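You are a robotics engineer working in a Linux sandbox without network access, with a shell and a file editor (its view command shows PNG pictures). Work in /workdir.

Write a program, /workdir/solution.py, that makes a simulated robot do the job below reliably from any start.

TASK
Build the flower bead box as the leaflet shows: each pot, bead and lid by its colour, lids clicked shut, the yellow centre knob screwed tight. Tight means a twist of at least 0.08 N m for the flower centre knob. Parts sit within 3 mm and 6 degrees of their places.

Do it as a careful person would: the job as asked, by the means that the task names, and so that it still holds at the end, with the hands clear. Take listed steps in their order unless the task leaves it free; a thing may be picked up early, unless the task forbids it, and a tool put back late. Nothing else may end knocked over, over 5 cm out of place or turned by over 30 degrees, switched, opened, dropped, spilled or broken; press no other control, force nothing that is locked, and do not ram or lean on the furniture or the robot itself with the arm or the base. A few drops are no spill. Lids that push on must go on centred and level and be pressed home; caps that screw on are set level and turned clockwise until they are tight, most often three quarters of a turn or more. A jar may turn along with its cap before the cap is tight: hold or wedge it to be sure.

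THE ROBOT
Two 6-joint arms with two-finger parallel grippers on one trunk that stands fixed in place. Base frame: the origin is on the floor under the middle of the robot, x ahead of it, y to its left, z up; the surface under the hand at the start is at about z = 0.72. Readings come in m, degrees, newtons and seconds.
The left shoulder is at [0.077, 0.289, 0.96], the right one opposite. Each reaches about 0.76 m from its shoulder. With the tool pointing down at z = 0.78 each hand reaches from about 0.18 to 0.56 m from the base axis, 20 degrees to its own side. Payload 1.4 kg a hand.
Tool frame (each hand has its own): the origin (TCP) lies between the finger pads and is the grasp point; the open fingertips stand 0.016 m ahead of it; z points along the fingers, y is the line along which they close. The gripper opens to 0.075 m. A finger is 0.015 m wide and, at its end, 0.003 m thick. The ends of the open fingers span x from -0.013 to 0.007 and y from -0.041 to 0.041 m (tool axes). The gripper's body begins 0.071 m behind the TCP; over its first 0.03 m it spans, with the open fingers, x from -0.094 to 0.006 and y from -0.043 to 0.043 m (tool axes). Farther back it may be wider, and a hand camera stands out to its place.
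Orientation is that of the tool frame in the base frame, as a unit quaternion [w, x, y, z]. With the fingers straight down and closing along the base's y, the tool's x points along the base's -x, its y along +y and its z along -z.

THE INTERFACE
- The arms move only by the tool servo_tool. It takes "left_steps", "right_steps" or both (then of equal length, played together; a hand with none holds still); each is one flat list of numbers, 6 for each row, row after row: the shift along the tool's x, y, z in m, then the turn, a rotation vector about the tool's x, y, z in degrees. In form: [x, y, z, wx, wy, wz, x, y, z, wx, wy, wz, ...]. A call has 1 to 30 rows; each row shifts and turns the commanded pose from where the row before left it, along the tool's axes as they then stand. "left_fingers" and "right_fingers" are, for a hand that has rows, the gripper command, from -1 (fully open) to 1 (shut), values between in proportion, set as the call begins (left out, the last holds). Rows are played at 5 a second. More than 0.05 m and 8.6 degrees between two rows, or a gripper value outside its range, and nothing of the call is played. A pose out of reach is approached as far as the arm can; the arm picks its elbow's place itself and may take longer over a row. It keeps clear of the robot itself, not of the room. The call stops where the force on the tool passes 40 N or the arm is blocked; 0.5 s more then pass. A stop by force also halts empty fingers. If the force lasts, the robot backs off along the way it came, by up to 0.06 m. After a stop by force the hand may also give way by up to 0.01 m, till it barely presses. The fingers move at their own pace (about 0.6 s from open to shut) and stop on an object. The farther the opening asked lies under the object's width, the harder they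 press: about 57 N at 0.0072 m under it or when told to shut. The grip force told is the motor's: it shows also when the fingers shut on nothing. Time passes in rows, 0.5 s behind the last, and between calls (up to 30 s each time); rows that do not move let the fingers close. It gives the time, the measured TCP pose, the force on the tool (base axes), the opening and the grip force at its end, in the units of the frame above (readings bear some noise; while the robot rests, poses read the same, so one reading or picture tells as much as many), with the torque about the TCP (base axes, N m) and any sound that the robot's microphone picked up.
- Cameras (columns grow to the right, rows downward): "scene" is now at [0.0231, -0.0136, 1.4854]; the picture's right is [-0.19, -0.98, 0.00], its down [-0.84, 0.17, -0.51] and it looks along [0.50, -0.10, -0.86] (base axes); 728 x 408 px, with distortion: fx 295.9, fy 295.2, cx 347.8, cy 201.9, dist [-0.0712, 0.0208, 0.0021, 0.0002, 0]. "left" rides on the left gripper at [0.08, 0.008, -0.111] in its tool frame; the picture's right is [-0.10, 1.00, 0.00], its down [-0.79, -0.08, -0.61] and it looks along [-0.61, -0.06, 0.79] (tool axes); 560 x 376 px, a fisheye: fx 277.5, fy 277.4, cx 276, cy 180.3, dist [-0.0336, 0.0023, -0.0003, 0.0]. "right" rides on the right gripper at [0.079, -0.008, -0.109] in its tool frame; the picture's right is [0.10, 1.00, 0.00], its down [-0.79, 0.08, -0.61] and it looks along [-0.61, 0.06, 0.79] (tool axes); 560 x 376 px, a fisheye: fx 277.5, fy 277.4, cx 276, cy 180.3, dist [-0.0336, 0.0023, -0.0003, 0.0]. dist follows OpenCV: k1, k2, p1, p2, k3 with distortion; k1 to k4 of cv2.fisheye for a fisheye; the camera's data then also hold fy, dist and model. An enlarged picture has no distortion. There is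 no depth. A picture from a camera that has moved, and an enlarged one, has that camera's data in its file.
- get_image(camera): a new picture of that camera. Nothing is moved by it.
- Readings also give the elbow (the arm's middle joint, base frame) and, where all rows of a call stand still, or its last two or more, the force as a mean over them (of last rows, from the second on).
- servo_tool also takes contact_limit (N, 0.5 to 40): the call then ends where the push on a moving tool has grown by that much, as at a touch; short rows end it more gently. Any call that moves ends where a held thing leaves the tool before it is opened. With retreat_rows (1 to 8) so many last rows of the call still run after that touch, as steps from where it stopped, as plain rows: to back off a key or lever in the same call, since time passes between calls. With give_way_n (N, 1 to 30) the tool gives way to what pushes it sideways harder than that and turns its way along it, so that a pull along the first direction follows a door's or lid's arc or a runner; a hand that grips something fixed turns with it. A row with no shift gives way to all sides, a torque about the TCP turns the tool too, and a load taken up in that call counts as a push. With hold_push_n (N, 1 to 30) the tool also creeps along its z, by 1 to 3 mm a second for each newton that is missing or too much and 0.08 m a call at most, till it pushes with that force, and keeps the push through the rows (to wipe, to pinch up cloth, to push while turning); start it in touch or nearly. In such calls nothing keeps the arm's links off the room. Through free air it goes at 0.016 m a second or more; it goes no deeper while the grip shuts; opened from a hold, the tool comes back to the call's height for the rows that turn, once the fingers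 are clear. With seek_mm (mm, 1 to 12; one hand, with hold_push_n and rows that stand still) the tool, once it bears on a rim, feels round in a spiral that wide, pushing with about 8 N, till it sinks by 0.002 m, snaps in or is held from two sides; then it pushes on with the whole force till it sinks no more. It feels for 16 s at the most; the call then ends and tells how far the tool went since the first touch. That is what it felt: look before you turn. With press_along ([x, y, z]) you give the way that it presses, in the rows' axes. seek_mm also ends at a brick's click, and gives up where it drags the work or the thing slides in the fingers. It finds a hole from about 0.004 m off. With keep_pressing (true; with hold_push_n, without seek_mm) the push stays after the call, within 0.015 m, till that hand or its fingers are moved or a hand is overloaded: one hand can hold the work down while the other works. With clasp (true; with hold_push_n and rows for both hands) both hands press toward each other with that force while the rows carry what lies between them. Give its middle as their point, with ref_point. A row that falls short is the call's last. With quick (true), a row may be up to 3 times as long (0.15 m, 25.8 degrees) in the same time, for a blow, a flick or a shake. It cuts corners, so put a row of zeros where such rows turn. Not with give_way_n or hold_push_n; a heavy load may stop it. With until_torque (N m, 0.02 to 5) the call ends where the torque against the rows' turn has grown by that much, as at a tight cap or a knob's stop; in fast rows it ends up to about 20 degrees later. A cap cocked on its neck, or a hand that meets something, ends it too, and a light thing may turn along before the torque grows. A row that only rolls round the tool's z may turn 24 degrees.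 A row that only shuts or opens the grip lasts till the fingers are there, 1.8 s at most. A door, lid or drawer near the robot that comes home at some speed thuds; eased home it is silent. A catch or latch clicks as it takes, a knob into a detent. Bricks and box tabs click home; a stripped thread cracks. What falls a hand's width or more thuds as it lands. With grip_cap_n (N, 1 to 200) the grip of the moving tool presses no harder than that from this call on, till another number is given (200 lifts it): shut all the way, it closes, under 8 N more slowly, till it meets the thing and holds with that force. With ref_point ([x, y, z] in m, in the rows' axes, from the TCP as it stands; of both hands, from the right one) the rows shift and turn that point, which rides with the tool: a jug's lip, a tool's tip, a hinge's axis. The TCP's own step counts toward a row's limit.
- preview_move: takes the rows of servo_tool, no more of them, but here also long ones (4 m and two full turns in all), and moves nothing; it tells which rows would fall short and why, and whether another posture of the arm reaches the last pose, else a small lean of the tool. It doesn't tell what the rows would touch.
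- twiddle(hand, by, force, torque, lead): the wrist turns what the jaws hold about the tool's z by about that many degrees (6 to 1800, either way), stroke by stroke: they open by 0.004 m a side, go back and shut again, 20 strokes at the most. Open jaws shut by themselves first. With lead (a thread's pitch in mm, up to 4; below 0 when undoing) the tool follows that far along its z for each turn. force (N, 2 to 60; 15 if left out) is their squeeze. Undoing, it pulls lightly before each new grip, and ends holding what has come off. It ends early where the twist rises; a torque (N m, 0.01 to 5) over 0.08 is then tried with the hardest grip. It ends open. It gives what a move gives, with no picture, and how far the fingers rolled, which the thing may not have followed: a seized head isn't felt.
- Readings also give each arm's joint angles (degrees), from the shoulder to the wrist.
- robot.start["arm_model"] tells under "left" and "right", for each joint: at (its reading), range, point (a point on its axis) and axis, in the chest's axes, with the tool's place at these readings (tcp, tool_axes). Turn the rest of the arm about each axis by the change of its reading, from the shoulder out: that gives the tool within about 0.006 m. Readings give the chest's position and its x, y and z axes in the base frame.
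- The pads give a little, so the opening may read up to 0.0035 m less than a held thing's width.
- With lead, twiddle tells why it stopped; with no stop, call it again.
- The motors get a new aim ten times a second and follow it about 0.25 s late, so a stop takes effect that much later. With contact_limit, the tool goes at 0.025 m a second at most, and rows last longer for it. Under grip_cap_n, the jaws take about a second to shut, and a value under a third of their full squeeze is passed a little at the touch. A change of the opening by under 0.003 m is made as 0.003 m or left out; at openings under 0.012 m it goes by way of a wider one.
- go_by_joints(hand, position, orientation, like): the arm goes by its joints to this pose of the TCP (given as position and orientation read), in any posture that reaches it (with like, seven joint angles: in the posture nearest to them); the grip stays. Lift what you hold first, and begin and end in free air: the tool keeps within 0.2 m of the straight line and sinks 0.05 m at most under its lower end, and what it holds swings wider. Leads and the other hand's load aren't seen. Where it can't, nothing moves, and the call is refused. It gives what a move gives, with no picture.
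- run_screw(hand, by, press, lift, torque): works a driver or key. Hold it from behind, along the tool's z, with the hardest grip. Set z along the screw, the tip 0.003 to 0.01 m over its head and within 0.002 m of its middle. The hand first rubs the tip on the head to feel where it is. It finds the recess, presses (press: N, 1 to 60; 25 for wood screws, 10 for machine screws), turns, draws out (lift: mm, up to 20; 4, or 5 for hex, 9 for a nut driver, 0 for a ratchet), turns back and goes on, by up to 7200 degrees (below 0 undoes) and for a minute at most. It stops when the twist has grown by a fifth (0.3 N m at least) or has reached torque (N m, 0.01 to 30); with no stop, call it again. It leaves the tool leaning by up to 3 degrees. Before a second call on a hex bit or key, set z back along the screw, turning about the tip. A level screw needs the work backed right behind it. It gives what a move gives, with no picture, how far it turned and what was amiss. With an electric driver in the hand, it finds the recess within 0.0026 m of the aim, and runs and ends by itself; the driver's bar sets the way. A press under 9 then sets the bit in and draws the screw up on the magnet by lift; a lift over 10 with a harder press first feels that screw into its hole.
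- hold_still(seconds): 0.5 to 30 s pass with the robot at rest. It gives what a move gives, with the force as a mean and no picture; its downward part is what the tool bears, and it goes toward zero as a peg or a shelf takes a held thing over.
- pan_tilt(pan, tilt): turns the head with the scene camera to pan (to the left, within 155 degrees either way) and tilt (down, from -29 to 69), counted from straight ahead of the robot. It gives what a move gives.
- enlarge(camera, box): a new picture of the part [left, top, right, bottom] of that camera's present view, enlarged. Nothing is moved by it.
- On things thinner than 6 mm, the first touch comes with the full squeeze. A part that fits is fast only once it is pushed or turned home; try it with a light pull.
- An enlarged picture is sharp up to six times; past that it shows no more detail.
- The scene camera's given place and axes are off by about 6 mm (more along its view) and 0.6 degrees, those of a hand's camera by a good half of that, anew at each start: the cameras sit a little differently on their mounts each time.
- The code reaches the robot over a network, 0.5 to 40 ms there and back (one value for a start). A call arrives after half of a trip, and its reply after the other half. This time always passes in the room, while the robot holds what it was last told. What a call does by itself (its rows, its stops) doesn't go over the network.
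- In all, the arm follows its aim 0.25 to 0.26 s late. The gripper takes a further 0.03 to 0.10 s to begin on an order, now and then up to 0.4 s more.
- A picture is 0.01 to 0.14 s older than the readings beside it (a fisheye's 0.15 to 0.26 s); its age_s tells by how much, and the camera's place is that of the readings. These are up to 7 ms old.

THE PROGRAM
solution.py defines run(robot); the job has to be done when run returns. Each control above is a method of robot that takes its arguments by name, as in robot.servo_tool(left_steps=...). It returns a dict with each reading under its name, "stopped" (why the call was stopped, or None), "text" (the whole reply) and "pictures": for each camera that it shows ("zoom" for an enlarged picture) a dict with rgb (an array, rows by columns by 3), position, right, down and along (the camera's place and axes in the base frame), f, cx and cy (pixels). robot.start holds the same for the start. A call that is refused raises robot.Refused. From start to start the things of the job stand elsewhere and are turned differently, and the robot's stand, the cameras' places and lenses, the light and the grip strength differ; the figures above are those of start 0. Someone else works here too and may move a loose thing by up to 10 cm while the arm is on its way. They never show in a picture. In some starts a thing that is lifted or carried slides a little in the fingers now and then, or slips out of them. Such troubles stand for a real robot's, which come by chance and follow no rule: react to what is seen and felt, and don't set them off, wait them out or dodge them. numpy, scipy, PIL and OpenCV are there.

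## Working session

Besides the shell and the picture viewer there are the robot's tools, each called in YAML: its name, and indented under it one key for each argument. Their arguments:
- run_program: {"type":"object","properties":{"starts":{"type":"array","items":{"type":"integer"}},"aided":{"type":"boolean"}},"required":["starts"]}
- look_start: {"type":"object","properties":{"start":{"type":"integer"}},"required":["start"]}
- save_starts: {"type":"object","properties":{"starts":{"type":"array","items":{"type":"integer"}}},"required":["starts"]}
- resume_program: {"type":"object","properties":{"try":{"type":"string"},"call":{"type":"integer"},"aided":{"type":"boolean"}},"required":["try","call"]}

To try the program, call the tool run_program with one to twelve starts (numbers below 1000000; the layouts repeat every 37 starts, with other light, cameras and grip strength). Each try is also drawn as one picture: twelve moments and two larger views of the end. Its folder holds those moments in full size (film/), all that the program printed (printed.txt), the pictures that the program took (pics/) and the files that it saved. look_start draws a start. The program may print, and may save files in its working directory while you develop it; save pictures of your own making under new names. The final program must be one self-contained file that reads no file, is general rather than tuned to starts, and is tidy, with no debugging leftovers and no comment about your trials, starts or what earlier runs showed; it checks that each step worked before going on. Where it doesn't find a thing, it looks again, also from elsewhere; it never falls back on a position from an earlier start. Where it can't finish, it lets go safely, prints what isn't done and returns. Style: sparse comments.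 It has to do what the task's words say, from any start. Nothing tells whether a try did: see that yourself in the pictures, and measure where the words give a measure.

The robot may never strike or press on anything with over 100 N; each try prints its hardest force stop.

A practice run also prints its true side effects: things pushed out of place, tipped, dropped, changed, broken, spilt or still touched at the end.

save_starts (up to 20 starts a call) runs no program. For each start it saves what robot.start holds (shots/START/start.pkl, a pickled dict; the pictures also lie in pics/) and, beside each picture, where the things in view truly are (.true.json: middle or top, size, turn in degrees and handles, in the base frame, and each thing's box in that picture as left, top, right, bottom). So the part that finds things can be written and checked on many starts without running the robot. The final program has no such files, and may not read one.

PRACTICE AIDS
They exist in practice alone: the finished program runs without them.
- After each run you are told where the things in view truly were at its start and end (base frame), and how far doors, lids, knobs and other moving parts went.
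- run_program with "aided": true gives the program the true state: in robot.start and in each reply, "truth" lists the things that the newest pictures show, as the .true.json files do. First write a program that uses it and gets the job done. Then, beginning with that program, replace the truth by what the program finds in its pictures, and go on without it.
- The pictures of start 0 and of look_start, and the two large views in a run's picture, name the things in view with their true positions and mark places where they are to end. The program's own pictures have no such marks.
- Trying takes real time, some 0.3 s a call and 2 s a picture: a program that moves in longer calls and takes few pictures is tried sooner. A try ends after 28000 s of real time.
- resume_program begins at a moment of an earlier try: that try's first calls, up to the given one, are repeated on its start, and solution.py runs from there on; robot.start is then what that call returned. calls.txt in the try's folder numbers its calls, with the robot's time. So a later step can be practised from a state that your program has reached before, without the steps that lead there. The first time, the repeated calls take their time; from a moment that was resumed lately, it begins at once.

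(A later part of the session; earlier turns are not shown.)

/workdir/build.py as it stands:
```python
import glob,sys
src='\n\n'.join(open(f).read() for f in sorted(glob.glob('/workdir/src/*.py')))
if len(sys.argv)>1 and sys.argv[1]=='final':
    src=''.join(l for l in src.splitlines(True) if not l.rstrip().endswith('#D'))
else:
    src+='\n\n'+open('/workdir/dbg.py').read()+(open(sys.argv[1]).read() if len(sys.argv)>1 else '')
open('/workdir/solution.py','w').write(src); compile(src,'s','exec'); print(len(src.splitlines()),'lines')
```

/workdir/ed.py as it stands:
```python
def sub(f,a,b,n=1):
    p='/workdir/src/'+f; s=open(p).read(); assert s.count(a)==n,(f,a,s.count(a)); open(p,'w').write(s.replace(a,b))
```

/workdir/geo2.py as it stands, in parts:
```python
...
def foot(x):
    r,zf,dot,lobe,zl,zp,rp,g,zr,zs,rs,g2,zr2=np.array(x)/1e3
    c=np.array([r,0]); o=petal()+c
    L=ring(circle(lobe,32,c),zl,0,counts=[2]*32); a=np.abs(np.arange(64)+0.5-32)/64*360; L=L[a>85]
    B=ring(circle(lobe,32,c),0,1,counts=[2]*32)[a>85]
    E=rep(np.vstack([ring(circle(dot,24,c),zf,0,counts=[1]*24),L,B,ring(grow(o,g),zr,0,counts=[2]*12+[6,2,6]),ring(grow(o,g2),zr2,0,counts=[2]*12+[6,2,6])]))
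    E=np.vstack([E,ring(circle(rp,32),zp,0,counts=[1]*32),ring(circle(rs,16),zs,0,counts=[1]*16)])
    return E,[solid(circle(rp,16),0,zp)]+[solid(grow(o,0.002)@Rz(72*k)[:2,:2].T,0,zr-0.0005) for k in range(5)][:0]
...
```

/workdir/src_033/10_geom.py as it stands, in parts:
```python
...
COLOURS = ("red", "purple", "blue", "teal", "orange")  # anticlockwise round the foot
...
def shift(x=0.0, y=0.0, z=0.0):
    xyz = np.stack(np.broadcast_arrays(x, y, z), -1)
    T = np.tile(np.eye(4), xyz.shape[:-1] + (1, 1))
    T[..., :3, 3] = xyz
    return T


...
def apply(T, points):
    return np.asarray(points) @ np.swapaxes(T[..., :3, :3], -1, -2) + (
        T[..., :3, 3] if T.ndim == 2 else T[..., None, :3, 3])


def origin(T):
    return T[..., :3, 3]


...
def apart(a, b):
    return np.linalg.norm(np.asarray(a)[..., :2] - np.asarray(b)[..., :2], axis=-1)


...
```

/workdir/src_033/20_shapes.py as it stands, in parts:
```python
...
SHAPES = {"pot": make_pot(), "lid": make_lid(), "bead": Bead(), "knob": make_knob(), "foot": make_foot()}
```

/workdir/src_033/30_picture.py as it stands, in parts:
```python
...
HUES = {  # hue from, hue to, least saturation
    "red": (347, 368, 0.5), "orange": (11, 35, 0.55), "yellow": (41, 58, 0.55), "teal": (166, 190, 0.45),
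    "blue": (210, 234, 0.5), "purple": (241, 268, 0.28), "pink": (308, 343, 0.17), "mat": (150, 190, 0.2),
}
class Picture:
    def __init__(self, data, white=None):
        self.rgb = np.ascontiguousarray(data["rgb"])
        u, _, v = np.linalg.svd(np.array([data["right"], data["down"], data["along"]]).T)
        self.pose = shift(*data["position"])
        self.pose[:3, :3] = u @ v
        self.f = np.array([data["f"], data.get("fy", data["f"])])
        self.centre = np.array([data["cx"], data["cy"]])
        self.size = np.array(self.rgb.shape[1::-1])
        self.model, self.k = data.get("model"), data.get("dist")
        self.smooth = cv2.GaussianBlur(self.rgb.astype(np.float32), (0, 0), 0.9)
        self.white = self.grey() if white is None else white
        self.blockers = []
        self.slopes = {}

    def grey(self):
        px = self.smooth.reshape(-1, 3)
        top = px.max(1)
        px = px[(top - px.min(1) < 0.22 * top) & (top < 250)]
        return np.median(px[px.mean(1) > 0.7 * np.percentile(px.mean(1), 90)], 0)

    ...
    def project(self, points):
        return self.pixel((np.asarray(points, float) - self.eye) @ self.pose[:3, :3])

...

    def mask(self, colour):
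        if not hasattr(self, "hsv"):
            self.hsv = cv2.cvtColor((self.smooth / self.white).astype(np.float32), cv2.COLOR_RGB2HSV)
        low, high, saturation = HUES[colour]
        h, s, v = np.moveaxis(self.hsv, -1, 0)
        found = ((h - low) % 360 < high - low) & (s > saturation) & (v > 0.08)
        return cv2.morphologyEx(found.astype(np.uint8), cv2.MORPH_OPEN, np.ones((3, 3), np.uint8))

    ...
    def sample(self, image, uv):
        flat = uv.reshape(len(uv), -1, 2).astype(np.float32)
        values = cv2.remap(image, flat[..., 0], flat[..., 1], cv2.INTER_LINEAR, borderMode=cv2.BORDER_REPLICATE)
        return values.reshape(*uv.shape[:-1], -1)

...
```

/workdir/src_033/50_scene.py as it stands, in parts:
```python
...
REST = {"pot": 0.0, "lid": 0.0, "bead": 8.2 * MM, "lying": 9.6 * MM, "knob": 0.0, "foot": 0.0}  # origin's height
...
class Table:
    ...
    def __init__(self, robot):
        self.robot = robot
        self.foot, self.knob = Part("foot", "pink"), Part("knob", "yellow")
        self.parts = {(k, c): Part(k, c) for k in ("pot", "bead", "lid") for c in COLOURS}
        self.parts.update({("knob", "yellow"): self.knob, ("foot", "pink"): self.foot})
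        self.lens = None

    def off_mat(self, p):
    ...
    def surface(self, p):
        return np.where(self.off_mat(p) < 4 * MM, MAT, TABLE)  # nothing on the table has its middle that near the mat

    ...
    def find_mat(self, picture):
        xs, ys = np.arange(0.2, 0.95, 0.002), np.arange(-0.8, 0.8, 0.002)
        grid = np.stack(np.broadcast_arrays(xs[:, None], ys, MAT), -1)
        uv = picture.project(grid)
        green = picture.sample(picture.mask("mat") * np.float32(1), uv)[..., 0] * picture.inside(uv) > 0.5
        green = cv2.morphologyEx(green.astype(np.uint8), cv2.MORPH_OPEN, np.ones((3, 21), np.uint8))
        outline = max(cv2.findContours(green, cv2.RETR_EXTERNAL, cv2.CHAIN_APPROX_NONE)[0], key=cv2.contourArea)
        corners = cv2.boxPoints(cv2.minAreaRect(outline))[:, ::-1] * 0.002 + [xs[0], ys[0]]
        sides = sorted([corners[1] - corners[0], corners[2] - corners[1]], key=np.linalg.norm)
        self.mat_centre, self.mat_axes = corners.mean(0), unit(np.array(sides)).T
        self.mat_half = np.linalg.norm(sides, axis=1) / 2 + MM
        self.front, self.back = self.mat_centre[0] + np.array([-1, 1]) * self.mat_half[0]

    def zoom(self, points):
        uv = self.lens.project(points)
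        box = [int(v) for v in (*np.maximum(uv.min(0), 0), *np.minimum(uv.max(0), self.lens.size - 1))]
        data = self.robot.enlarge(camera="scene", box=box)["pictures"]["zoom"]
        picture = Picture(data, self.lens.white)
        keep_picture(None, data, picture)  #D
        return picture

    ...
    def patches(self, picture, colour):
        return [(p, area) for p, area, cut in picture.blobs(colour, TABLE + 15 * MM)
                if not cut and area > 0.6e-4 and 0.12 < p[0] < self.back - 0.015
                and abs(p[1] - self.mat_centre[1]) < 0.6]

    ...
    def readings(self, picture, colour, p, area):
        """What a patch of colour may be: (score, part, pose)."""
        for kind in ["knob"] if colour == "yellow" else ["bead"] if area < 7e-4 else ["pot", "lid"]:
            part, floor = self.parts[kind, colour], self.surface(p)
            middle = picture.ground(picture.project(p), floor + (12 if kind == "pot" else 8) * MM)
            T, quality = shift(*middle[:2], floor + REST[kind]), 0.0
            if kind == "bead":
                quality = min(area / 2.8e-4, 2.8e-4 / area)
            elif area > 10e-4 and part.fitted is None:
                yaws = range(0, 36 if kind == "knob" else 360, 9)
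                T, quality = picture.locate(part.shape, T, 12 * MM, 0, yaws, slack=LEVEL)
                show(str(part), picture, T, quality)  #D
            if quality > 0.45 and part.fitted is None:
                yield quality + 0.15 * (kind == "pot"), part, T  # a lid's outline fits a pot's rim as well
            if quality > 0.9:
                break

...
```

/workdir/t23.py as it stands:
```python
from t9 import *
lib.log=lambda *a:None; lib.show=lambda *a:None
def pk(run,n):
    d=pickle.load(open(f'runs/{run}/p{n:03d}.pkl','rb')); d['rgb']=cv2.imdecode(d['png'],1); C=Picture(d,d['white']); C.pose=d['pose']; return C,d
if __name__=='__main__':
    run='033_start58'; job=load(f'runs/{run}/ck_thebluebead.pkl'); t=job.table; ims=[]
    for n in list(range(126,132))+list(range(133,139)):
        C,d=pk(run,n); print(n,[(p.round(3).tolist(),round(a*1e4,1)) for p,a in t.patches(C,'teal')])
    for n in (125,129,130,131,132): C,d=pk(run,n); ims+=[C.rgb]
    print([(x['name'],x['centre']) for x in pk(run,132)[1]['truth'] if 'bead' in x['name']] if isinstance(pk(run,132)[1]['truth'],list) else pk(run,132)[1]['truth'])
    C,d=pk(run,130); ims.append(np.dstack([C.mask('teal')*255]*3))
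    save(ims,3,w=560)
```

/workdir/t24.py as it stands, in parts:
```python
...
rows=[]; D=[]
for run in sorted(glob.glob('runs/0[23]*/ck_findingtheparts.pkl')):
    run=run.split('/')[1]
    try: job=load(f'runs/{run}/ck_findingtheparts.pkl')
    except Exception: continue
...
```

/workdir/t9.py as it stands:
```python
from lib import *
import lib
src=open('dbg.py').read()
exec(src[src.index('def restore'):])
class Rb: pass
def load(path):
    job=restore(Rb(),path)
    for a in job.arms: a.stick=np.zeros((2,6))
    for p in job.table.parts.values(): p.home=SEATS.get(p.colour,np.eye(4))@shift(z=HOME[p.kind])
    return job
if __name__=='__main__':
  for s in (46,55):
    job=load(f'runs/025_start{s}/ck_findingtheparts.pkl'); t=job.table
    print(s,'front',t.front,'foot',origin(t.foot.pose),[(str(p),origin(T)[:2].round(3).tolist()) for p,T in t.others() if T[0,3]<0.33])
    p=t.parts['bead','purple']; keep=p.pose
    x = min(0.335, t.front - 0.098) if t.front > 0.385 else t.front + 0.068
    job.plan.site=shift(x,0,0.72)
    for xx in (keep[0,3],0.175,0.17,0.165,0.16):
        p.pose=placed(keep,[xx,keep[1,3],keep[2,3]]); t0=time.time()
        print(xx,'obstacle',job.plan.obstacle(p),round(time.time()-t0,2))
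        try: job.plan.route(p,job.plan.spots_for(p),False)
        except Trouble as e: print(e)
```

```bash
cd /workdir && timeout 550 python3 t24.py; python3 t23.py
```

```text
66
033_start22 [0.31 0.33] [164. 169. 173.] [0.38 0.51 0.75] {'bead': ([0.49, 0.51], 176.0, 0.64), 'pot': ([0.55, 0.68], 175.0, 0.37), 'lid': ([0.51, 0.52], 176.0, 0.82)}
023_start6 [0.31 0.34] [164. 172. 178.] [0.34 0.51 0.87] {'bead': ([0.5, 0.52], 177.0, 0.87), 'lid': ([0.51, 0.52], 177.0, 0.81), 'pot': ([0.52, 0.73], 175.0, 0.45)}
021_start6 [0.31 0.34] [165. 173. 179.] [0.34 0.51 0.87] {'bead': ([0.51, 0.52], 178.0, 0.87), 'lid': ([0.51, 0.52], 178.0, 0.82), 'pot': ([0.54, 0.72], 175.0, 0.46)}
030_start128 [0.32 0.34] [166. 172. 180.] [0.34 0.43 0.74] {'bead': ([0.51, 0.53], 179.0, 0.68), 'pot': ([0.53, 0.71], 177.0, 0.38), 'lid': ([0.52, 0.52], 178.0, 0.68)}
030_start113 [0.32 0.34] [161. 166. 173.] [0.33 0.38 0.56] {'bead': ([0.51, 0.53], 174.0, 0.63), 'pot': ([0.55, 0.71], 174.0, 0.34), 'lid': ([0.52, 0.53], 174.0, 0.64)}
028_start85 [0.32 0.34] [166. 172. 176.] [0.38 0.49 0.71] {'bead': ([0.51, 0.53], 177.0, 0.75), 'pot': ([0.51, 0.71], 176.0, 0.3), 'lid': ([0.52, 0.53], 177.0, 0.83)}
030_start124 [0.33 0.37] [167. 171. 174.] [0.23 0.38 0.81] {'bead': ([0.51, 0.54], 176.0, 0.56), 'lid': ([0.53, 0.54], 177.0, 0.62), 'pot': ([0.57, 0.78], 175.0, 0.29)}
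033_start68 [0.33 0.37] [165. 173. 179.] [0.38 0.48 0.65] {'bead': ([0.52, 0.54], 177.0, 0.67), 'pot': ([0.57, 0.69], 176.0, 0.4), 'lid': ([0.53, 0.54], 178.0, 0.75)}
025_start52 [0.33 0.38] [160. 171. 178.] [0.29 0.39 0.57] {'bead': ([0.53, 0.55], 178.0, 0.53), 'lid': ([0.52, 0.55], 177.0, 0.62), 'pot': ([0.55, 0.67], 175.0, 0.37)}
021_start15 [0.34 0.37] [169. 178. 184.] [0.3  0.46 0.89] {'bead': ([0.54, 0.55], 181.0, 0.68), 'lid': ([0.54, 0.55], 182.0, 0.74), 'pot': ([0.56, 0.69], 181.0, 0.45)}
023_start10 [0.35 0.39] [165. 171. 176.] [0.2  0.34 0.68] {'bead': ([0.52, 0.55], 175.0, 0.47), 'lid': ([0.55, 0.56], 176.0, 0.55), 'pot': ([0.54, 0.73], 176.0, 0.29)}
028_start84 [0.35 0.38] [168. 175. 182.] [0.22 0.34 0.7 ] {'bead': ([0.52, 0.55], 177.0, 0.56), 'lid': ([0.54, 0.55], 180.0, 0.63), 'pot': ([0.56, 0.71], 178.0, 0.35)}
025_start50 [0.35 0.39] [164. 175. 181.] [0.19 0.35 0.83] {'bead': ([0.52, 0.54], 179.0, 0.62), 'lid': ([0.55, 0.55], 180.0, 0.68), 'pot': ([0.59, 0.78], 176.0, 0.25)}
023_start8 [0.35 0.39] [171. 181. 186.] [0.19 0.34 0.58] {'bead': ([0.53, 0.56], 181.0, 0.54), 'lid': ([0.56, 0.56], 183.0, 0.56), 'pot': ([0.59, 0.77], 179.0, 0.27)}
030_start130 [0.35 0.39] [169. 175. 179.] [0.31 0.46 0.75] {'bead': ([0.51, 0.55], 179.0, 0.81), 'pot': ([0.61, 0.77], 177.0, 0.3), 'lid': ([0.55, 0.56], 179.0, 0.81)}
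030_start116 [0.35 0.38] [174. 180. 186.] [0.21 0.33 0.75] {'bead': ([0.53, 0.54], 182.0, 0.53), 'pot': ([0.59, 0.77], 179.0, 0.29), 'lid': ([0.56, 0.56], 183.0, 0.56)}
025_start38 [0.36 0.42] [167. 178. 185.] [0.14 0.33 0.87] {'pot': ([0.63, 0.83], 178.0, 0.21), 'lid': ([0.57, 0.57], 182.0, 0.56), 'bead': ([0.51, 0.77], 210.0, 0.09)}
033_start58 [0.38 0.44] [173. 182. 188.] [0.2  0.34 0.64] {'bead': ([0.54, 0.57], 183.0, 0.55), 'pot': ([0.66, 0.82], 181.0, 0.24), 'lid': ([0.56, 0.58], 183.0, 0.59)}
033_start30 [0.39 0.45] [172. 180. 186.] [0.19 0.32 0.76] {'bead': ([0.55, 0.58], 180.0, 0.53), 'lid': ([0.58, 0.59], 182.0, 0.62), 'pot': ([0.63, 0.75], 180.0, 0.36)}
126 [([0.464, -0.193, 0.735], np.float64(5.0))]
127 [([0.262, -0.03, 0.735], np.float64(20.9))]
128 []
129 [([0.464, -0.193, 0.735], np.float64(5.0)), ([0.504, -0.317, 0.735], np.float64(0.7)), ([0.548, -0.297, 0.735], np.float64(2.6)), ([0.536, -0.233, 0.735], np.float64(24.2))]
130 [([0.464, -0.193, 0.735], np.float64(4.7)), ([0.536, -0.233, 0.735], np.float64(22.0))]
131 []
133 [([0.465, -0.193, 0.735], np.float64(5.1))]
134 [([0.262, -0.03, 0.735], np.float64(20.9))]
135 []
136 [([0.463, -0.193, 0.735], np.float64(5.2)), ([0.553, -0.293, 0.735], np.float64(0.7)), ([0.536, -0.233, 0.735], np.float64(23.4))]
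137 [([0.465, -0.193, 0.735], np.float64(4.5)), ([0.536, -0.233, 0.735], np.float64(21.7))]
138 []
[('round bead', [0.364, 0.002, 0.743]), ('round bead', [0.424, -0.233, 0.734]), ('round bead', [0.468, -0.194, 0.734]), ('round bead', [0.258, 0.038, 0.743]), ('round bead', [0.324, 0.058, 0.743])]
```

```bash
cd /workdir && cat ed.py t9.py && python3 - <<'E'
from ed import sub
sub('30_picture.py', '''    def __init__(self, data, white=None):
        self.rgb = np.ascontiguousarray(data["rgb"])
''', '''    def __init__(self, data, white=None, hues=HUES):
        self.rgb, self.hues = np.ascontiguousarray(data["rgb"]), hues
''')
sub('30_picture.py', '''        self.white = self.grey() if white is None else white
''', '''        self.white = self.grey() if white is None else white
''')
sub('30_picture.py', '''    def mask(self, colour):
        if not hasattr(self, "hsv"):
            self.hsv = cv2.cvtColor((self.smooth / self.white).astype(np.float32), cv2.COLOR_RGB2HSV)
        low, high, saturation = HUES[colour]
''', '''    @functools.cached_property
    def hsv(self):
        return cv2.cvtColor((self.smooth / self.white).astype(np.float32), cv2.COLOR_RGB2HSV)

    def mask(self, colour):
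        low, high, saturation = self.hues[colour]
''')
sub('50_scene.py', '''        self.lens = None
''', '''        self.lens = self.hues = None
''')
sub('50_scene.py', '''        self.front, self.back = self.mat_centre[0] + np.array([-1, 1]) * self.mat_half[0]
''', '''        self.front, self.back = self.mat_centre[0] + np.array([-1, 1]) * self.mat_half[0]
        saturation = np.median(picture.hsv[picture.mask("mat") > 0, 1])
        self.hues = dict(HUES, teal=(*HUES["teal"][:2], saturation + 0.13))  # teal has the mat's hue
''')
sub('50_scene.py', '''        picture = Picture(data, self.lens.white)
''', '''        picture = Picture(data, self.lens.white, self.hues)
''')
sub('50_scene.py', '''                quality = min(area / 2.8e-4, 2.8e-4 / area)
''', '''                light = picture.sample(picture.hsv, picture.project(apply(T, part.shape.skin)))[:, 2].max()
                quality = min(area / 2.8e-4, 2.8e-4 / area) * min(light / 0.4, 1)
''')
E
python3 --version; cat dbg.py; ls runs/033_start58 | head -30
```

```text
def sub(f,a,b,n=1):
    p='/workdir/src/'+f; s=open(p).read(); assert s.count(a)==n,(f,a,s.count(a)); open(p,'w').write(s.replace(a,b))
from lib import *
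import lib
src=open('dbg.py').read()
exec(src[src.index('def restore'):])
class Rb: pass
def load(path):
    job=restore(Rb(),path)
    for a in job.arms: a.stick=np.zeros((2,6))
    for p in job.table.parts.values(): p.home=SEATS.get(p.colour,np.eye(4))@shift(z=HOME[p.kind])
    return job
if __name__=='__main__':
  for s in (46,55):
    job=load(f'runs/025_start{s}/ck_findingtheparts.pkl'); t=job.table
    print(s,'front',t.front,'foot',origin(t.foot.pose),[(str(p),origin(T)[:2].round(3).tolist()) for p,T in t.others() if T[0,3]<0.33])
    p=t.parts['bead','purple']; keep=p.pose
    x = min(0.335, t.front - 0.098) if t.front > 0.385 else t.front + 0.068
    job.plan.site=shift(x,0,0.72)
    for xx in (keep[0,3],0.175,0.17,0.165,0.16):
        p.pose=placed(keep,[xx,keep[1,3],keep[2,3]]); t0=time.time()
        print(xx,'obstacle',job.plan.obstacle(p),round(time.time()-t0,2))
        try: job.plan.route(p,job.plan.spots_for(p),False)
        except Trouble as e: print(e)
Python 3.13.15
import pickle, time
np.set_printoptions(precision=4, suppress=True, linewidth=200)
KEEP = []; TAU = []
CLOCK = [0.0]
def log(*a):
    print('%.0f' % CLOCK[0], *[round(float(x), 3) if isinstance(x, (float, np.floating)) else x for x in a], file=open('log.txt', 'a'))
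def keep_picture(arm, data, picture):
    KEEP.append(1); picture.n = len(KEEP)
    d = {k: v for k, v in data.items() if k != 'rgb'}; d['png'] = cv2.imencode('.png', data['rgb'])[1]
    d.update(pose=picture.pose, white=picture.white, blockers=picture.blockers)
    if arm: d.update(tool=arm.pose, gap=arm.gap, q=arm.q, hand=arm.hand, truth=arm.reply.get('truth'))
    pickle.dump(d, open('p%03d.pkl' % picture.n, 'wb'))
def note_reply(arm):
    CLOCK[0] = arm.reply['time_s']
    if arm.aim is not None and not arm.reply['stopped']:
        near = arm.forward(arm.q + np.vstack([np.zeros(6), np.eye(6) * 0.01]))
        J = np.c_[origin(near[1:]) - origin(near[0]), np.radians(rotvec(near[1:] @ inv(near[0])))] / np.radians(0.01)
        w = np.r_[arm.reply[arm.hand + '_wrist_force'], arm.reply[arm.hand + '_moment']]
        TAU.append((arm.hand, CLOCK[0], arm.aim - arm.q, J @ w, w, arm.q)); pickle.dump(TAU[-1], open('tau.pkl', 'ab'))
    extra = [l for l in arm.reply['text'].split('\n') if not l.startswith(("left_", "right_", "left joints", "right joints", "time_s", "chest", "head", "truth", "stops so"))]
    if extra: log('   REPLY', ' | '.join(extra)[:300])
def show(tag, picture, T, quality):
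    log('  see', tag, 'p%d' % picture.n, 'q', quality, (origin(T) * 1e3).round(1), 'yaw', round(float(yaw_of(T)), 1), 'tilt', round(float(tilt_of(T)), 1))
    pickle.dump((tag, picture.n, T, quality), open('fits.pkl', 'ab'))
import traceback, os
class Counted:
    def __init__(s, robot): s.r = robot; s.n = 0; s.start = robot.start; s.Refused = robot.Refused
    def __getattr__(s, name):
        f = getattr(s.r, name)
        def g(**k):
            s.n += 1
            return f(**k)
        return g
def checkpoint(job, tag):
    skip = ('load', 'robot', 'parts', 'foot', 'knob', 'shape', 'lens', 'arms', 'table', 'plan', 'clicked')
    own = lambda o: {k: v for k, v in vars(o).items() if k not in skip}
    pickle.dump(dict(job=own(job), clicked=[p.colour for p in job.clicked], site=job.plan.site, loads=[a.load and (a.load.kind, a.load.colour) for a in job.arms], arms=[own(a) for a in job.arms], table=own(job.table), parts={k: own(p) for k, p in job.table.parts.items()},
                     lens=vars(job.table.lens), start=job.robot.start, n=job.robot.n, mark=next(Table.marks)), open('ck_%s.pkl' % tag, 'wb'))
    log('CHECKPOINT', tag, 'call', job.robot.n)
def restore(robot, path):
    d = pickle.load(open(path, 'rb')); robot.start = d['start']; robot.n = d['n']; job = Job(robot); vars(job).update(d['job']); vars(job.table).update(d['table'])
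    job.table.lens = Picture.__new__(Picture); vars(job.table.lens).update(d['lens']); Table.marks = itertools.count(d['mark'])
    for a, v in zip(job.arms, d['arms']): vars(a).update(v)
    for k, v in d['parts'].items(): vars(job.table.parts[k]).update(v)
    for a, k in zip(job.arms, d.get('loads', [None] * 2)): a.load = k and job.table.parts[k]
    job.plan.site = d.get('site'); job.clicked = {job.table.parts['lid', c] for c in d.get('clicked', [])}
    return job
calls.txt
ck_findingtheparts.pkl
ck_thebluebead.pkl
ck_thebluelid.pkl
ck_thebluepot.pkl
ck_thefoot.pkl
ck_theknob.pkl
ck_theorangebead.pkl
ck_theorangelid.pkl
ck_theorangepot.pkl
ck_thepurplebead.pkl
ck_thepurplelid.pkl
ck_thepurplepot.pkl
ck_theredbead.pkl
ck_theredlid.pkl
ck_theredpot.pkl
ck_thetealbead.pkl
ck_theteallid.pkl
ck_thetealpot.pkl
film
film.png
fits.pkl
log.txt
p001.pkl
p002.pkl
p003.pkl
p004.pkl
p005.pkl
p006.pkl
p007.pkl
```

```bash
cd /workdir && cat > t25.py <<'E'
from t23 import *
import sys
runs=sorted(glob.glob('runs/0[23]*/ck_findingtheparts.pkl'))[int(sys.argv[1])::2]
for run in runs:
    run=run.split('/')[1]
    try: job=load(f'runs/{run}/ck_findingtheparts.pkl')
    except Exception: continue
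    t=job.table; t.lens.hues=HUES; t.find_mat(t.lens)
    out={}
    for name,h in (('old',HUES),('new',t.hues)):
        pics=[]
        for n in range(1,7):
            C,d=pk(run,n); C.hues=h; pics.append(C)
        if name=='new':
            rd=[]
            for C in pics:
                for col in COLOURS:
                    for p,a in t.patches(C,col):
                        if a<7e-4 and apart(p, origin(t.foot.pose))>0.08:
                            T=shift(*p[:2],t.surface(p)+REST['bead']); light=C.sample(C.hsv,C.project(apply(T,SHAPES['bead'].skin)))[:,2].max()
                            q=min(a/2.8e-4,2.8e-4/a)
                            if q>0.45: rd.append((col,round(float(light),2)))
            out['light']=min(rd,key=lambda r:r[1])
        out[name]=sorted((p[:2].round(2).tolist(),round(float(a)*1e4,1)) for C in pics for p,a in t.patches(C,'teal') if apart(p, origin(t.foot.pose))>0.08)
    print(run,round(float(t.hues['teal'][2]),2),out['light'],'\n   old',[a for _,a in out['old']],'\n   new',[a for _,a in out['new']],flush=True)
E
(timeout 550 python3 t25.py 0 > t25a.out &) ; timeout 550 python3 t25.py 1 > t25b.out; sleep 5; cat t25a.out t25b.out | paste - - - | cut -c1-220
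```

```text
021_start0 0.47 ('teal', 0.73) 	   old [2.5, 2.5, 29.9, 30.0, 20.1, 20.7] 	   new [2.4, 2.4, 28.4, 28.9, 18.9, 20.1]
021_start16 0.46 ('teal', 0.67) 	   old [2.1, 2.2, 37.1, 37.5, 18.4, 18.4] 	   new [1.9, 2.1, 36.7, 37.1, 18.1, 18.2]
021_start7 0.46 ('teal', 0.69) 	   old [2.5, 2.5, 2.6, 2.6, 27.9, 28.0, 3.0, 18.9, 19.5] 	   new [2.4, 2.4, 2.5, 2.5, 27.6, 27.6, 3.0, 18.4, 19.1]
023_start0 0.47 ('teal', 0.72) 	   old [2.5, 2.5, 30.1, 30.2, 20.1, 20.9] 	   new [2.4, 2.5, 29.0, 29.1, 19.1, 20.2]
023_start11 0.47 ('teal', 0.72) 	   old [4.0, 4.1, 4.2, 4.3, 26.6, 26.7, 19.9, 20.2] 	   new [3.7, 3.9, 3.9, 3.9, 26.1, 26.1, 19.0, 19.6]
023_start16 0.46 ('teal', 0.68) 	   old [2.2, 2.2, 36.9, 36.9, 18.5, 18.5] 	   new [2.1, 2.1, 36.5, 36.6, 18.2, 18.2]
023_start3 0.45 ('teal', 0.73) 	   old [28.4, 28.4, 3.9, 4.1, 4.1, 4.2, 19.7, 20.2] 	   new [28.4, 28.4, 3.9, 4.1, 4.2, 4.2, 19.7, 20.2]
023_start5 0.47 ('teal', 0.65) 	   old [2.2, 2.2, 34.8, 34.9, 19.2, 19.3] 	   new [2.0, 2.1, 34.2, 34.2, 18.7, 18.9]
023_start7 0.46 ('teal', 0.68) 	   old [2.5, 2.6, 2.6, 2.6, 27.9, 27.9, 19.1, 19.6] 	   new [2.4, 2.4, 2.5, 2.5, 27.5, 27.7, 18.7, 19.2]
025_start38 0.49 ('teal', 0.15) 	   old [2.4, 2.4, 36.2, 37.5, 2.5, 0.7, 21.4, 21.7] 	   new [1.9, 1.9, 2.2, 1.5, 32.0, 32.3, 20.1, 20.2]
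025_start42 0.46 ('teal', 0.76) 	   old [2.3, 2.4, 37.5, 37.7, 19.5, 20.1] 	   new [2.3, 2.3, 37.0, 37.1, 18.8, 19.3]
025_start46 0.46 ('teal', 0.73) 	   old [3.4, 3.5, 3.5, 30.1, 30.1, 3.1, 3.2, 20.8, 21.5] 	   new [3.4, 3.4, 3.5, 29.9, 29.9, 3.1, 3.1, 20.7, 21.3]
025_start51 0.47 ('teal', 0.62) 	   old [2.3, 2.3, 31.6, 18.5, 18.6] 	   new [2.2, 2.2, 31.1, 18.1, 18.2]
025_start53 0.46 ('teal', 0.57) 	   old [2.2, 2.2, 36.8, 36.9, 18.5, 18.7] 	   new [2.1, 2.2, 36.3, 36.4, 17.8, 18.4]
025_start55 0.46 ('teal', 0.61) 	   old [3.9, 4.1, 4.1, 4.3, 32.6, 32.7, 19.3, 19.9] 	   new [3.6, 4.0, 4.0, 4.1, 32.2, 32.2, 18.3, 19.1]
028_start42 0.46 ('teal', 0.74) 	   old [2.3, 2.4, 37.7, 37.9, 19.6, 20.2] 	   new [2.3, 2.3, 37.1, 37.2, 18.6, 19.3]
028_start46 0.46 ('teal', 0.76) 	   old [3.4, 3.5, 3.5, 3.6, 30.4, 30.5, 20.9, 21.4] 	   new [3.3, 3.4, 3.5, 3.5, 30.2, 30.3, 20.6, 21.3]
028_start75 0.47 ('teal', 0.62) 	   old [2.2, 2.2, 34.2, 21.3, 20.5] 	   new [2.0, 2.0, 33.3, 19.5, 20.4]
028_start80 0.45 ('teal', 0.82) 	   old [2.6, 2.6, 2.7, 2.8, 29.4, 18.8, 19.0] 	   new [2.6, 2.6, 2.7, 2.9, 29.4, 18.8, 19.1]
028_start83 0.48 ('teal', 0.54) 	   old [3.6, 3.6, 3.7, 3.7, 30.1, 30.5, 0.6, 20.7, 21.0] 	   new [3.3, 3.3, 3.3, 3.4, 29.3, 29.2, 18.6, 18.9]
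028_start85 0.45 ('teal', 0.75) 	   old [4.0, 4.2, 4.2, 4.2, 27.2, 27.2, 20.4, 20.9] 	   new [3.9, 4.1, 4.2, 4.2, 27.1, 27.2, 20.4, 20.8]
030_start111 0.47 ('teal', 0.68) 	   old [2.3, 2.3, 28.1, 28.6, 18.7, 19.1] 	   new [2.2, 2.2, 27.6, 27.9, 18.3, 18.7]
030_start116 0.48 ('teal', 0.6) 	   old [2.3, 2.3, 36.6, 36.9, 20.5, 20.8] 	   new [2.0, 2.1, 34.8, 35.0, 19.7, 19.9]
030_start122 0.47 ('teal', 0.58) 	   old [4.3, 4.6, 4.6, 4.7, 27.6, 27.8, 21.1, 21.6] 	   new [3.9, 4.2, 4.2, 4.3, 26.5, 26.7, 19.9, 20.9]
030_start124 0.46 ('teal', 0.59) 	   old [3.7, 3.8, 4.0, 4.1, 27.5, 18.9, 19.5] 	   new [3.3, 3.6, 3.6, 3.7, 26.8, 18.5, 18.5]
030_start126 0.45 ('teal', 0.62) 	   old [2.3, 2.3, 31.7, 19.5, 20.3] 	   new [2.2, 2.3, 31.7, 19.3, 20.3]
030_start129 0.47 ('teal', 0.56) 	   old [3.5, 3.5, 3.6, 3.7, 32.1, 32.3, 18.9, 19.1] 	   new [3.2, 3.4, 3.4, 3.4, 31.4, 31.5, 18.0, 18.3]
033_start22 0.43 ('teal', 0.75) 	   old [2.0, 2.1, 31.8, 32.0, 17.7, 18.6] 	   new [2.1, 2.1, 33.1, 33.3, 18.5, 19.1]
033_start30 0.52 ('teal', 0.62) 	   old [4.1, 4.4, 5.1, 5.1, 34.2, 1.7, 0.8, 1.0, 1.0, 20.0, 21.9] 	   new [3.3, 3.4, 3.5, 3.7, 28.8, 17.7, 18.3]
033_start58 0.52 ('teal', 0.57) 	   old [36.7, 4.6, 5.5, 5.9, 0.7, 0.8, 2.4, 0.6, 0.6, 21.5, 23.6] 	   new [28.4, 3.3, 3.8, 4.1, 18.4, 20.3]
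033_start62 0.46 ('teal', 0.72) 	   old [2.2, 2.2, 31.6, 18.6, 19.1] 	   new [2.1, 2.1, 31.2, 18.2, 18.9]
033_start64 0.46 ('teal', 0.75) 	   old [3.2, 3.3, 3.3, 28.4, 28.7, 19.9, 20.3] 	   new [3.1, 3.1, 3.2, 28.0, 28.2, 19.5, 19.8]
033_start66 0.47 ('teal', 0.6) 	   old [3.0, 3.1, 3.1, 3.1, 29.9, 30.1, 18.2, 18.4] 	   new [2.8, 2.9, 2.9, 2.9, 28.6, 29.2, 17.7, 17.8]
021_start15 0.47 ('teal', 0.81) 	   old [2.3, 31.6, 18.7, 19.2] 	   new [2.2, 30.8, 18.1, 18.5]
021_start6 0.44 ('teal', 0.79) 	   old [2.5, 2.6, 2.6, 2.7, 29.1, 17.7, 18.0] 	   new [2.5, 2.6, 2.7, 2.7, 29.2, 18.0, 18.1]
021_start9 0.47 ('teal', 0.67) 	   old [3.5, 3.6, 3.7, 30.7, 30.9, 21.4, 21.7] 	   new [3.3, 3.4, 3.5, 29.7, 29.9, 20.6, 21.0]
023_start10 0.48 ('teal', 0.57) 	   old [4.2, 4.5, 4.6, 4.6, 29.9, 21.2, 21.5] 	   new [3.7, 4.0, 4.0, 4.1, 27.9, 20.0, 20.4]
023_start12 0.48 ('orange', 0.61) 	   old [30.3, 30.3, 4.1, 4.2, 20.2, 20.2] 	   new [29.1, 29.2, 3.8, 3.8, 19.4, 19.4]
023_start2 0.45 ('teal', 0.64) 	   old [3.4, 3.4, 3.5, 3.5, 36.0, 36.2, 18.2, 18.2] 	   new [3.3, 3.5, 3.4, 3.4, 36.0, 36.1, 18.0, 18.1]
023_start4 0.46 ('teal', 0.74) 	   old [3.1, 3.3, 3.3, 28.7, 19.3, 19.6] 	   new [3.0, 3.2, 3.2, 28.3, 19.0, 19.4]
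023_start6 0.44 ('teal', 0.8) 	   old [2.5, 2.6, 2.6, 2.7, 29.1, 17.6, 17.9] 	   new [2.6, 2.7, 2.7, 2.8, 29.2, 17.8, 18.1]
023_start8 0.48 ('teal', 0.6) 	   old [3.9, 4.2, 4.3, 4.3, 31.0, 20.4, 21.4] 	   new [3.6, 3.6, 3.9, 3.9, 29.3, 19.7, 20.5]
025_start39 0.48 ('teal', 0.61) 	   old [3.7, 3.8, 3.8, 3.8, 36.4, 36.5, 17.5, 18.0] 	   new [3.3, 3.3, 3.3, 3.4, 35.4, 35.4, 16.5, 16.3]
025_start45 0.46 ('teal', 0.56) 	   old [3.7, 3.7, 3.8, 3.8, 31.8, 19.6, 19.8] 	   new [3.5, 3.6, 3.6, 3.6, 31.4, 19.1, 19.3]
025_start50 0.46 ('teal', 0.64) 	   old [3.6, 3.7, 3.9, 3.7, 28.2, 19.1, 19.3] 	   new [3.5, 3.6, 3.5, 3.6, 27.8, 18.9, 19.1]
025_start52 0.47 ('teal', 0.57) 	   old [2.3, 31.4, 19.3, 20.0] 	   new [2.2, 30.4, 18.3, 19.2]
025_start54 0.47 ('teal', 0.7) 	   old [32.5, 32.6, 4.1, 4.4, 4.5, 4.5, 0.6, 0.6, 21.2, 21.9] 	   new [31.7, 31.7, 3.7, 4.1, 4.2, 4.2, 20.4, 21.1]
025_start56 0.46 ('teal', 0.64) 	   old [3.4, 3.4, 3.5, 3.5, 27.7, 27.9, 20.8, 21.3] 	   new [3.3, 3.3, 3.4, 3.4, 27.6, 27.7, 20.4, 20.9]
028_start45 0.46 ('teal', 0.57) 	   old [3.8, 3.8, 3.8, 3.9, 31.7, 19.7, 19.9] 	   new [3.6, 3.6, 3.7, 3.7, 31.3, 19.1, 19.5]
028_start55 0.46 ('teal', 0.61) 	   old [3.9, 4.1, 4.2, 4.3, 32.7, 32.8, 19.3, 20.1] 	   new [3.6, 3.9, 4.1, 4.1, 32.2, 32.3, 18.3, 19.5]
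028_start77 0.45 ('teal', 0.78) 	   old [27.9, 28.1, 4.0, 4.2, 4.2, 4.3, 20.1, 20.7] 	   new [27.6, 27.9, 3.9, 4.1, 4.2, 4.3, 20.0, 20.6]
028_start81 0.47 ('teal', 0.5) 	   old [2.6, 2.6, 2.7, 2.8, 29.4, 19.1, 19.2] 	   new [2.5, 2.5, 2.6, 2.7, 28.9, 18.7, 18.9]
028_start84 0.47 ('teal', 0.65) 	   old [4.0, 4.2, 4.4, 4.4, 29.5, 20.9, 21.2] 	   new [3.6, 3.8, 3.9, 3.9, 0.7, 27.3, 20.1, 20.3]
028_start92 0.45 ('teal', 0.78) 	   old [3.6, 3.7, 3.7, 3.8, 32.3, 32.4, 19.2, 20.0] 	   new [3.5, 3.6, 3.7, 3.7, 32.2, 32.2, 19.0, 19.8]
030_start113 0.45 ('teal', 0.6) 	   old [3.5, 3.6, 3.7, 3.7, 35.7, 36.2, 17.6, 18.1] 	   new [3.4, 3.6, 3.7, 3.7, 35.6, 36.0, 17.4, 18.0]
030_start120 0.47 ('teal', 0.65) 	   old [3.6, 3.6, 3.6, 3.7, 30.5, 30.9, 20.9, 20.9] 	   new [3.3, 3.4, 3.4, 3.5, 29.7, 29.9, 19.7, 19.8]
030_start123 0.46 ('teal', 0.74) 	   old [29.7, 29.8, 3.0, 4.4, 4.7, 20.7, 21.8] 	   new [29.3, 29.4, 3.0, 4.1, 4.5, 20.1, 21.3]
030_start125 0.45 ('teal', 0.59) 	   old [2.1, 2.1, 32.0, 18.0, 18.0] 	   new [2.1, 2.1, 31.9, 17.9, 17.9]
030_start128 0.46 ('teal', 0.7) 	   old [4.0, 4.0, 4.1, 4.2, 30.9, 31.1, 19.3, 19.5] 	   new [3.9, 4.0, 4.0, 4.1, 30.7, 30.8, 18.7, 19.2]
030_start130 0.48 ('teal', 0.83) 	   old [3.6, 3.7, 3.7, 3.7, 29.1, 29.9, 21.1, 21.6] 	   new [3.3, 3.3, 3.4, 3.4, 28.1, 28.7, 20.2, 20.7]
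033_start24 0.46 ('teal', 0.75) 	   old [3.9, 4.0, 4.2, 4.3, 37.6, 37.8, 19.5, 20.1] 	   new [3.8, 3.9, 4.0, 4.1, 36.8, 36.9, 18.7, 19.7]
033_start57 0.47 ('teal', 0.48) 	   old [2.3, 2.3, 33.0, 33.2, 18.9, 19.4] 	   new [2.2, 2.2, 31.3, 31.7, 18.6, 18.9]
033_start60 0.46 ('teal', 0.53) 	   old [2.1, 2.1, 29.5, 30.1, 18.7, 18.7] 	   new [1.9, 2.0, 28.4, 28.7, 18.4, 18.4]
033_start63 0.47 ('teal', 0.68) 	   old [3.1, 3.4, 3.4, 3.4, 34.2, 19.9, 20.6] 	   new [2.9, 3.2, 3.2, 3.2, 33.5, 19.3, 20.1]
033_start65 0.47 ('teal', 0.73) 	   old [3.1, 3.1, 3.2, 3.2, 30.9, 31.0, 3.0, 18.9, 19.2] 	   new [2.9, 3.0, 3.0, 3.0, 30.4, 30.4, 3.0, 17.9, 18.7]
033_start68 0.46 ('teal', 0.74) 	   old [2.1, 2.1, 31.7, 32.0, 18.9, 18.5] 	   new [2.0, 2.0, 31.5, 31.7, 18.6, 18.3]
```

```bash
cd /workdir && cp -r src src_034 && python3 build.py final && awk 'length>120' solution.py; grep -nE "log\(|show\(|#D|pickle|open\(" solution.py; python3 -c "import solution; print('ok')"; wc -l solution.py; cp solution.py final_034.py
```

```text
1745 lines
417:        for sigma in np.geomspace(first, 1, int(np.log(first) / 0.45) + 2):
740:        beyond = 0.14 * np.log(np.expm1(np.maximum(np.abs(change), 0.03) / RESPONSE / 0.14))
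ok
1745 solution.py
```

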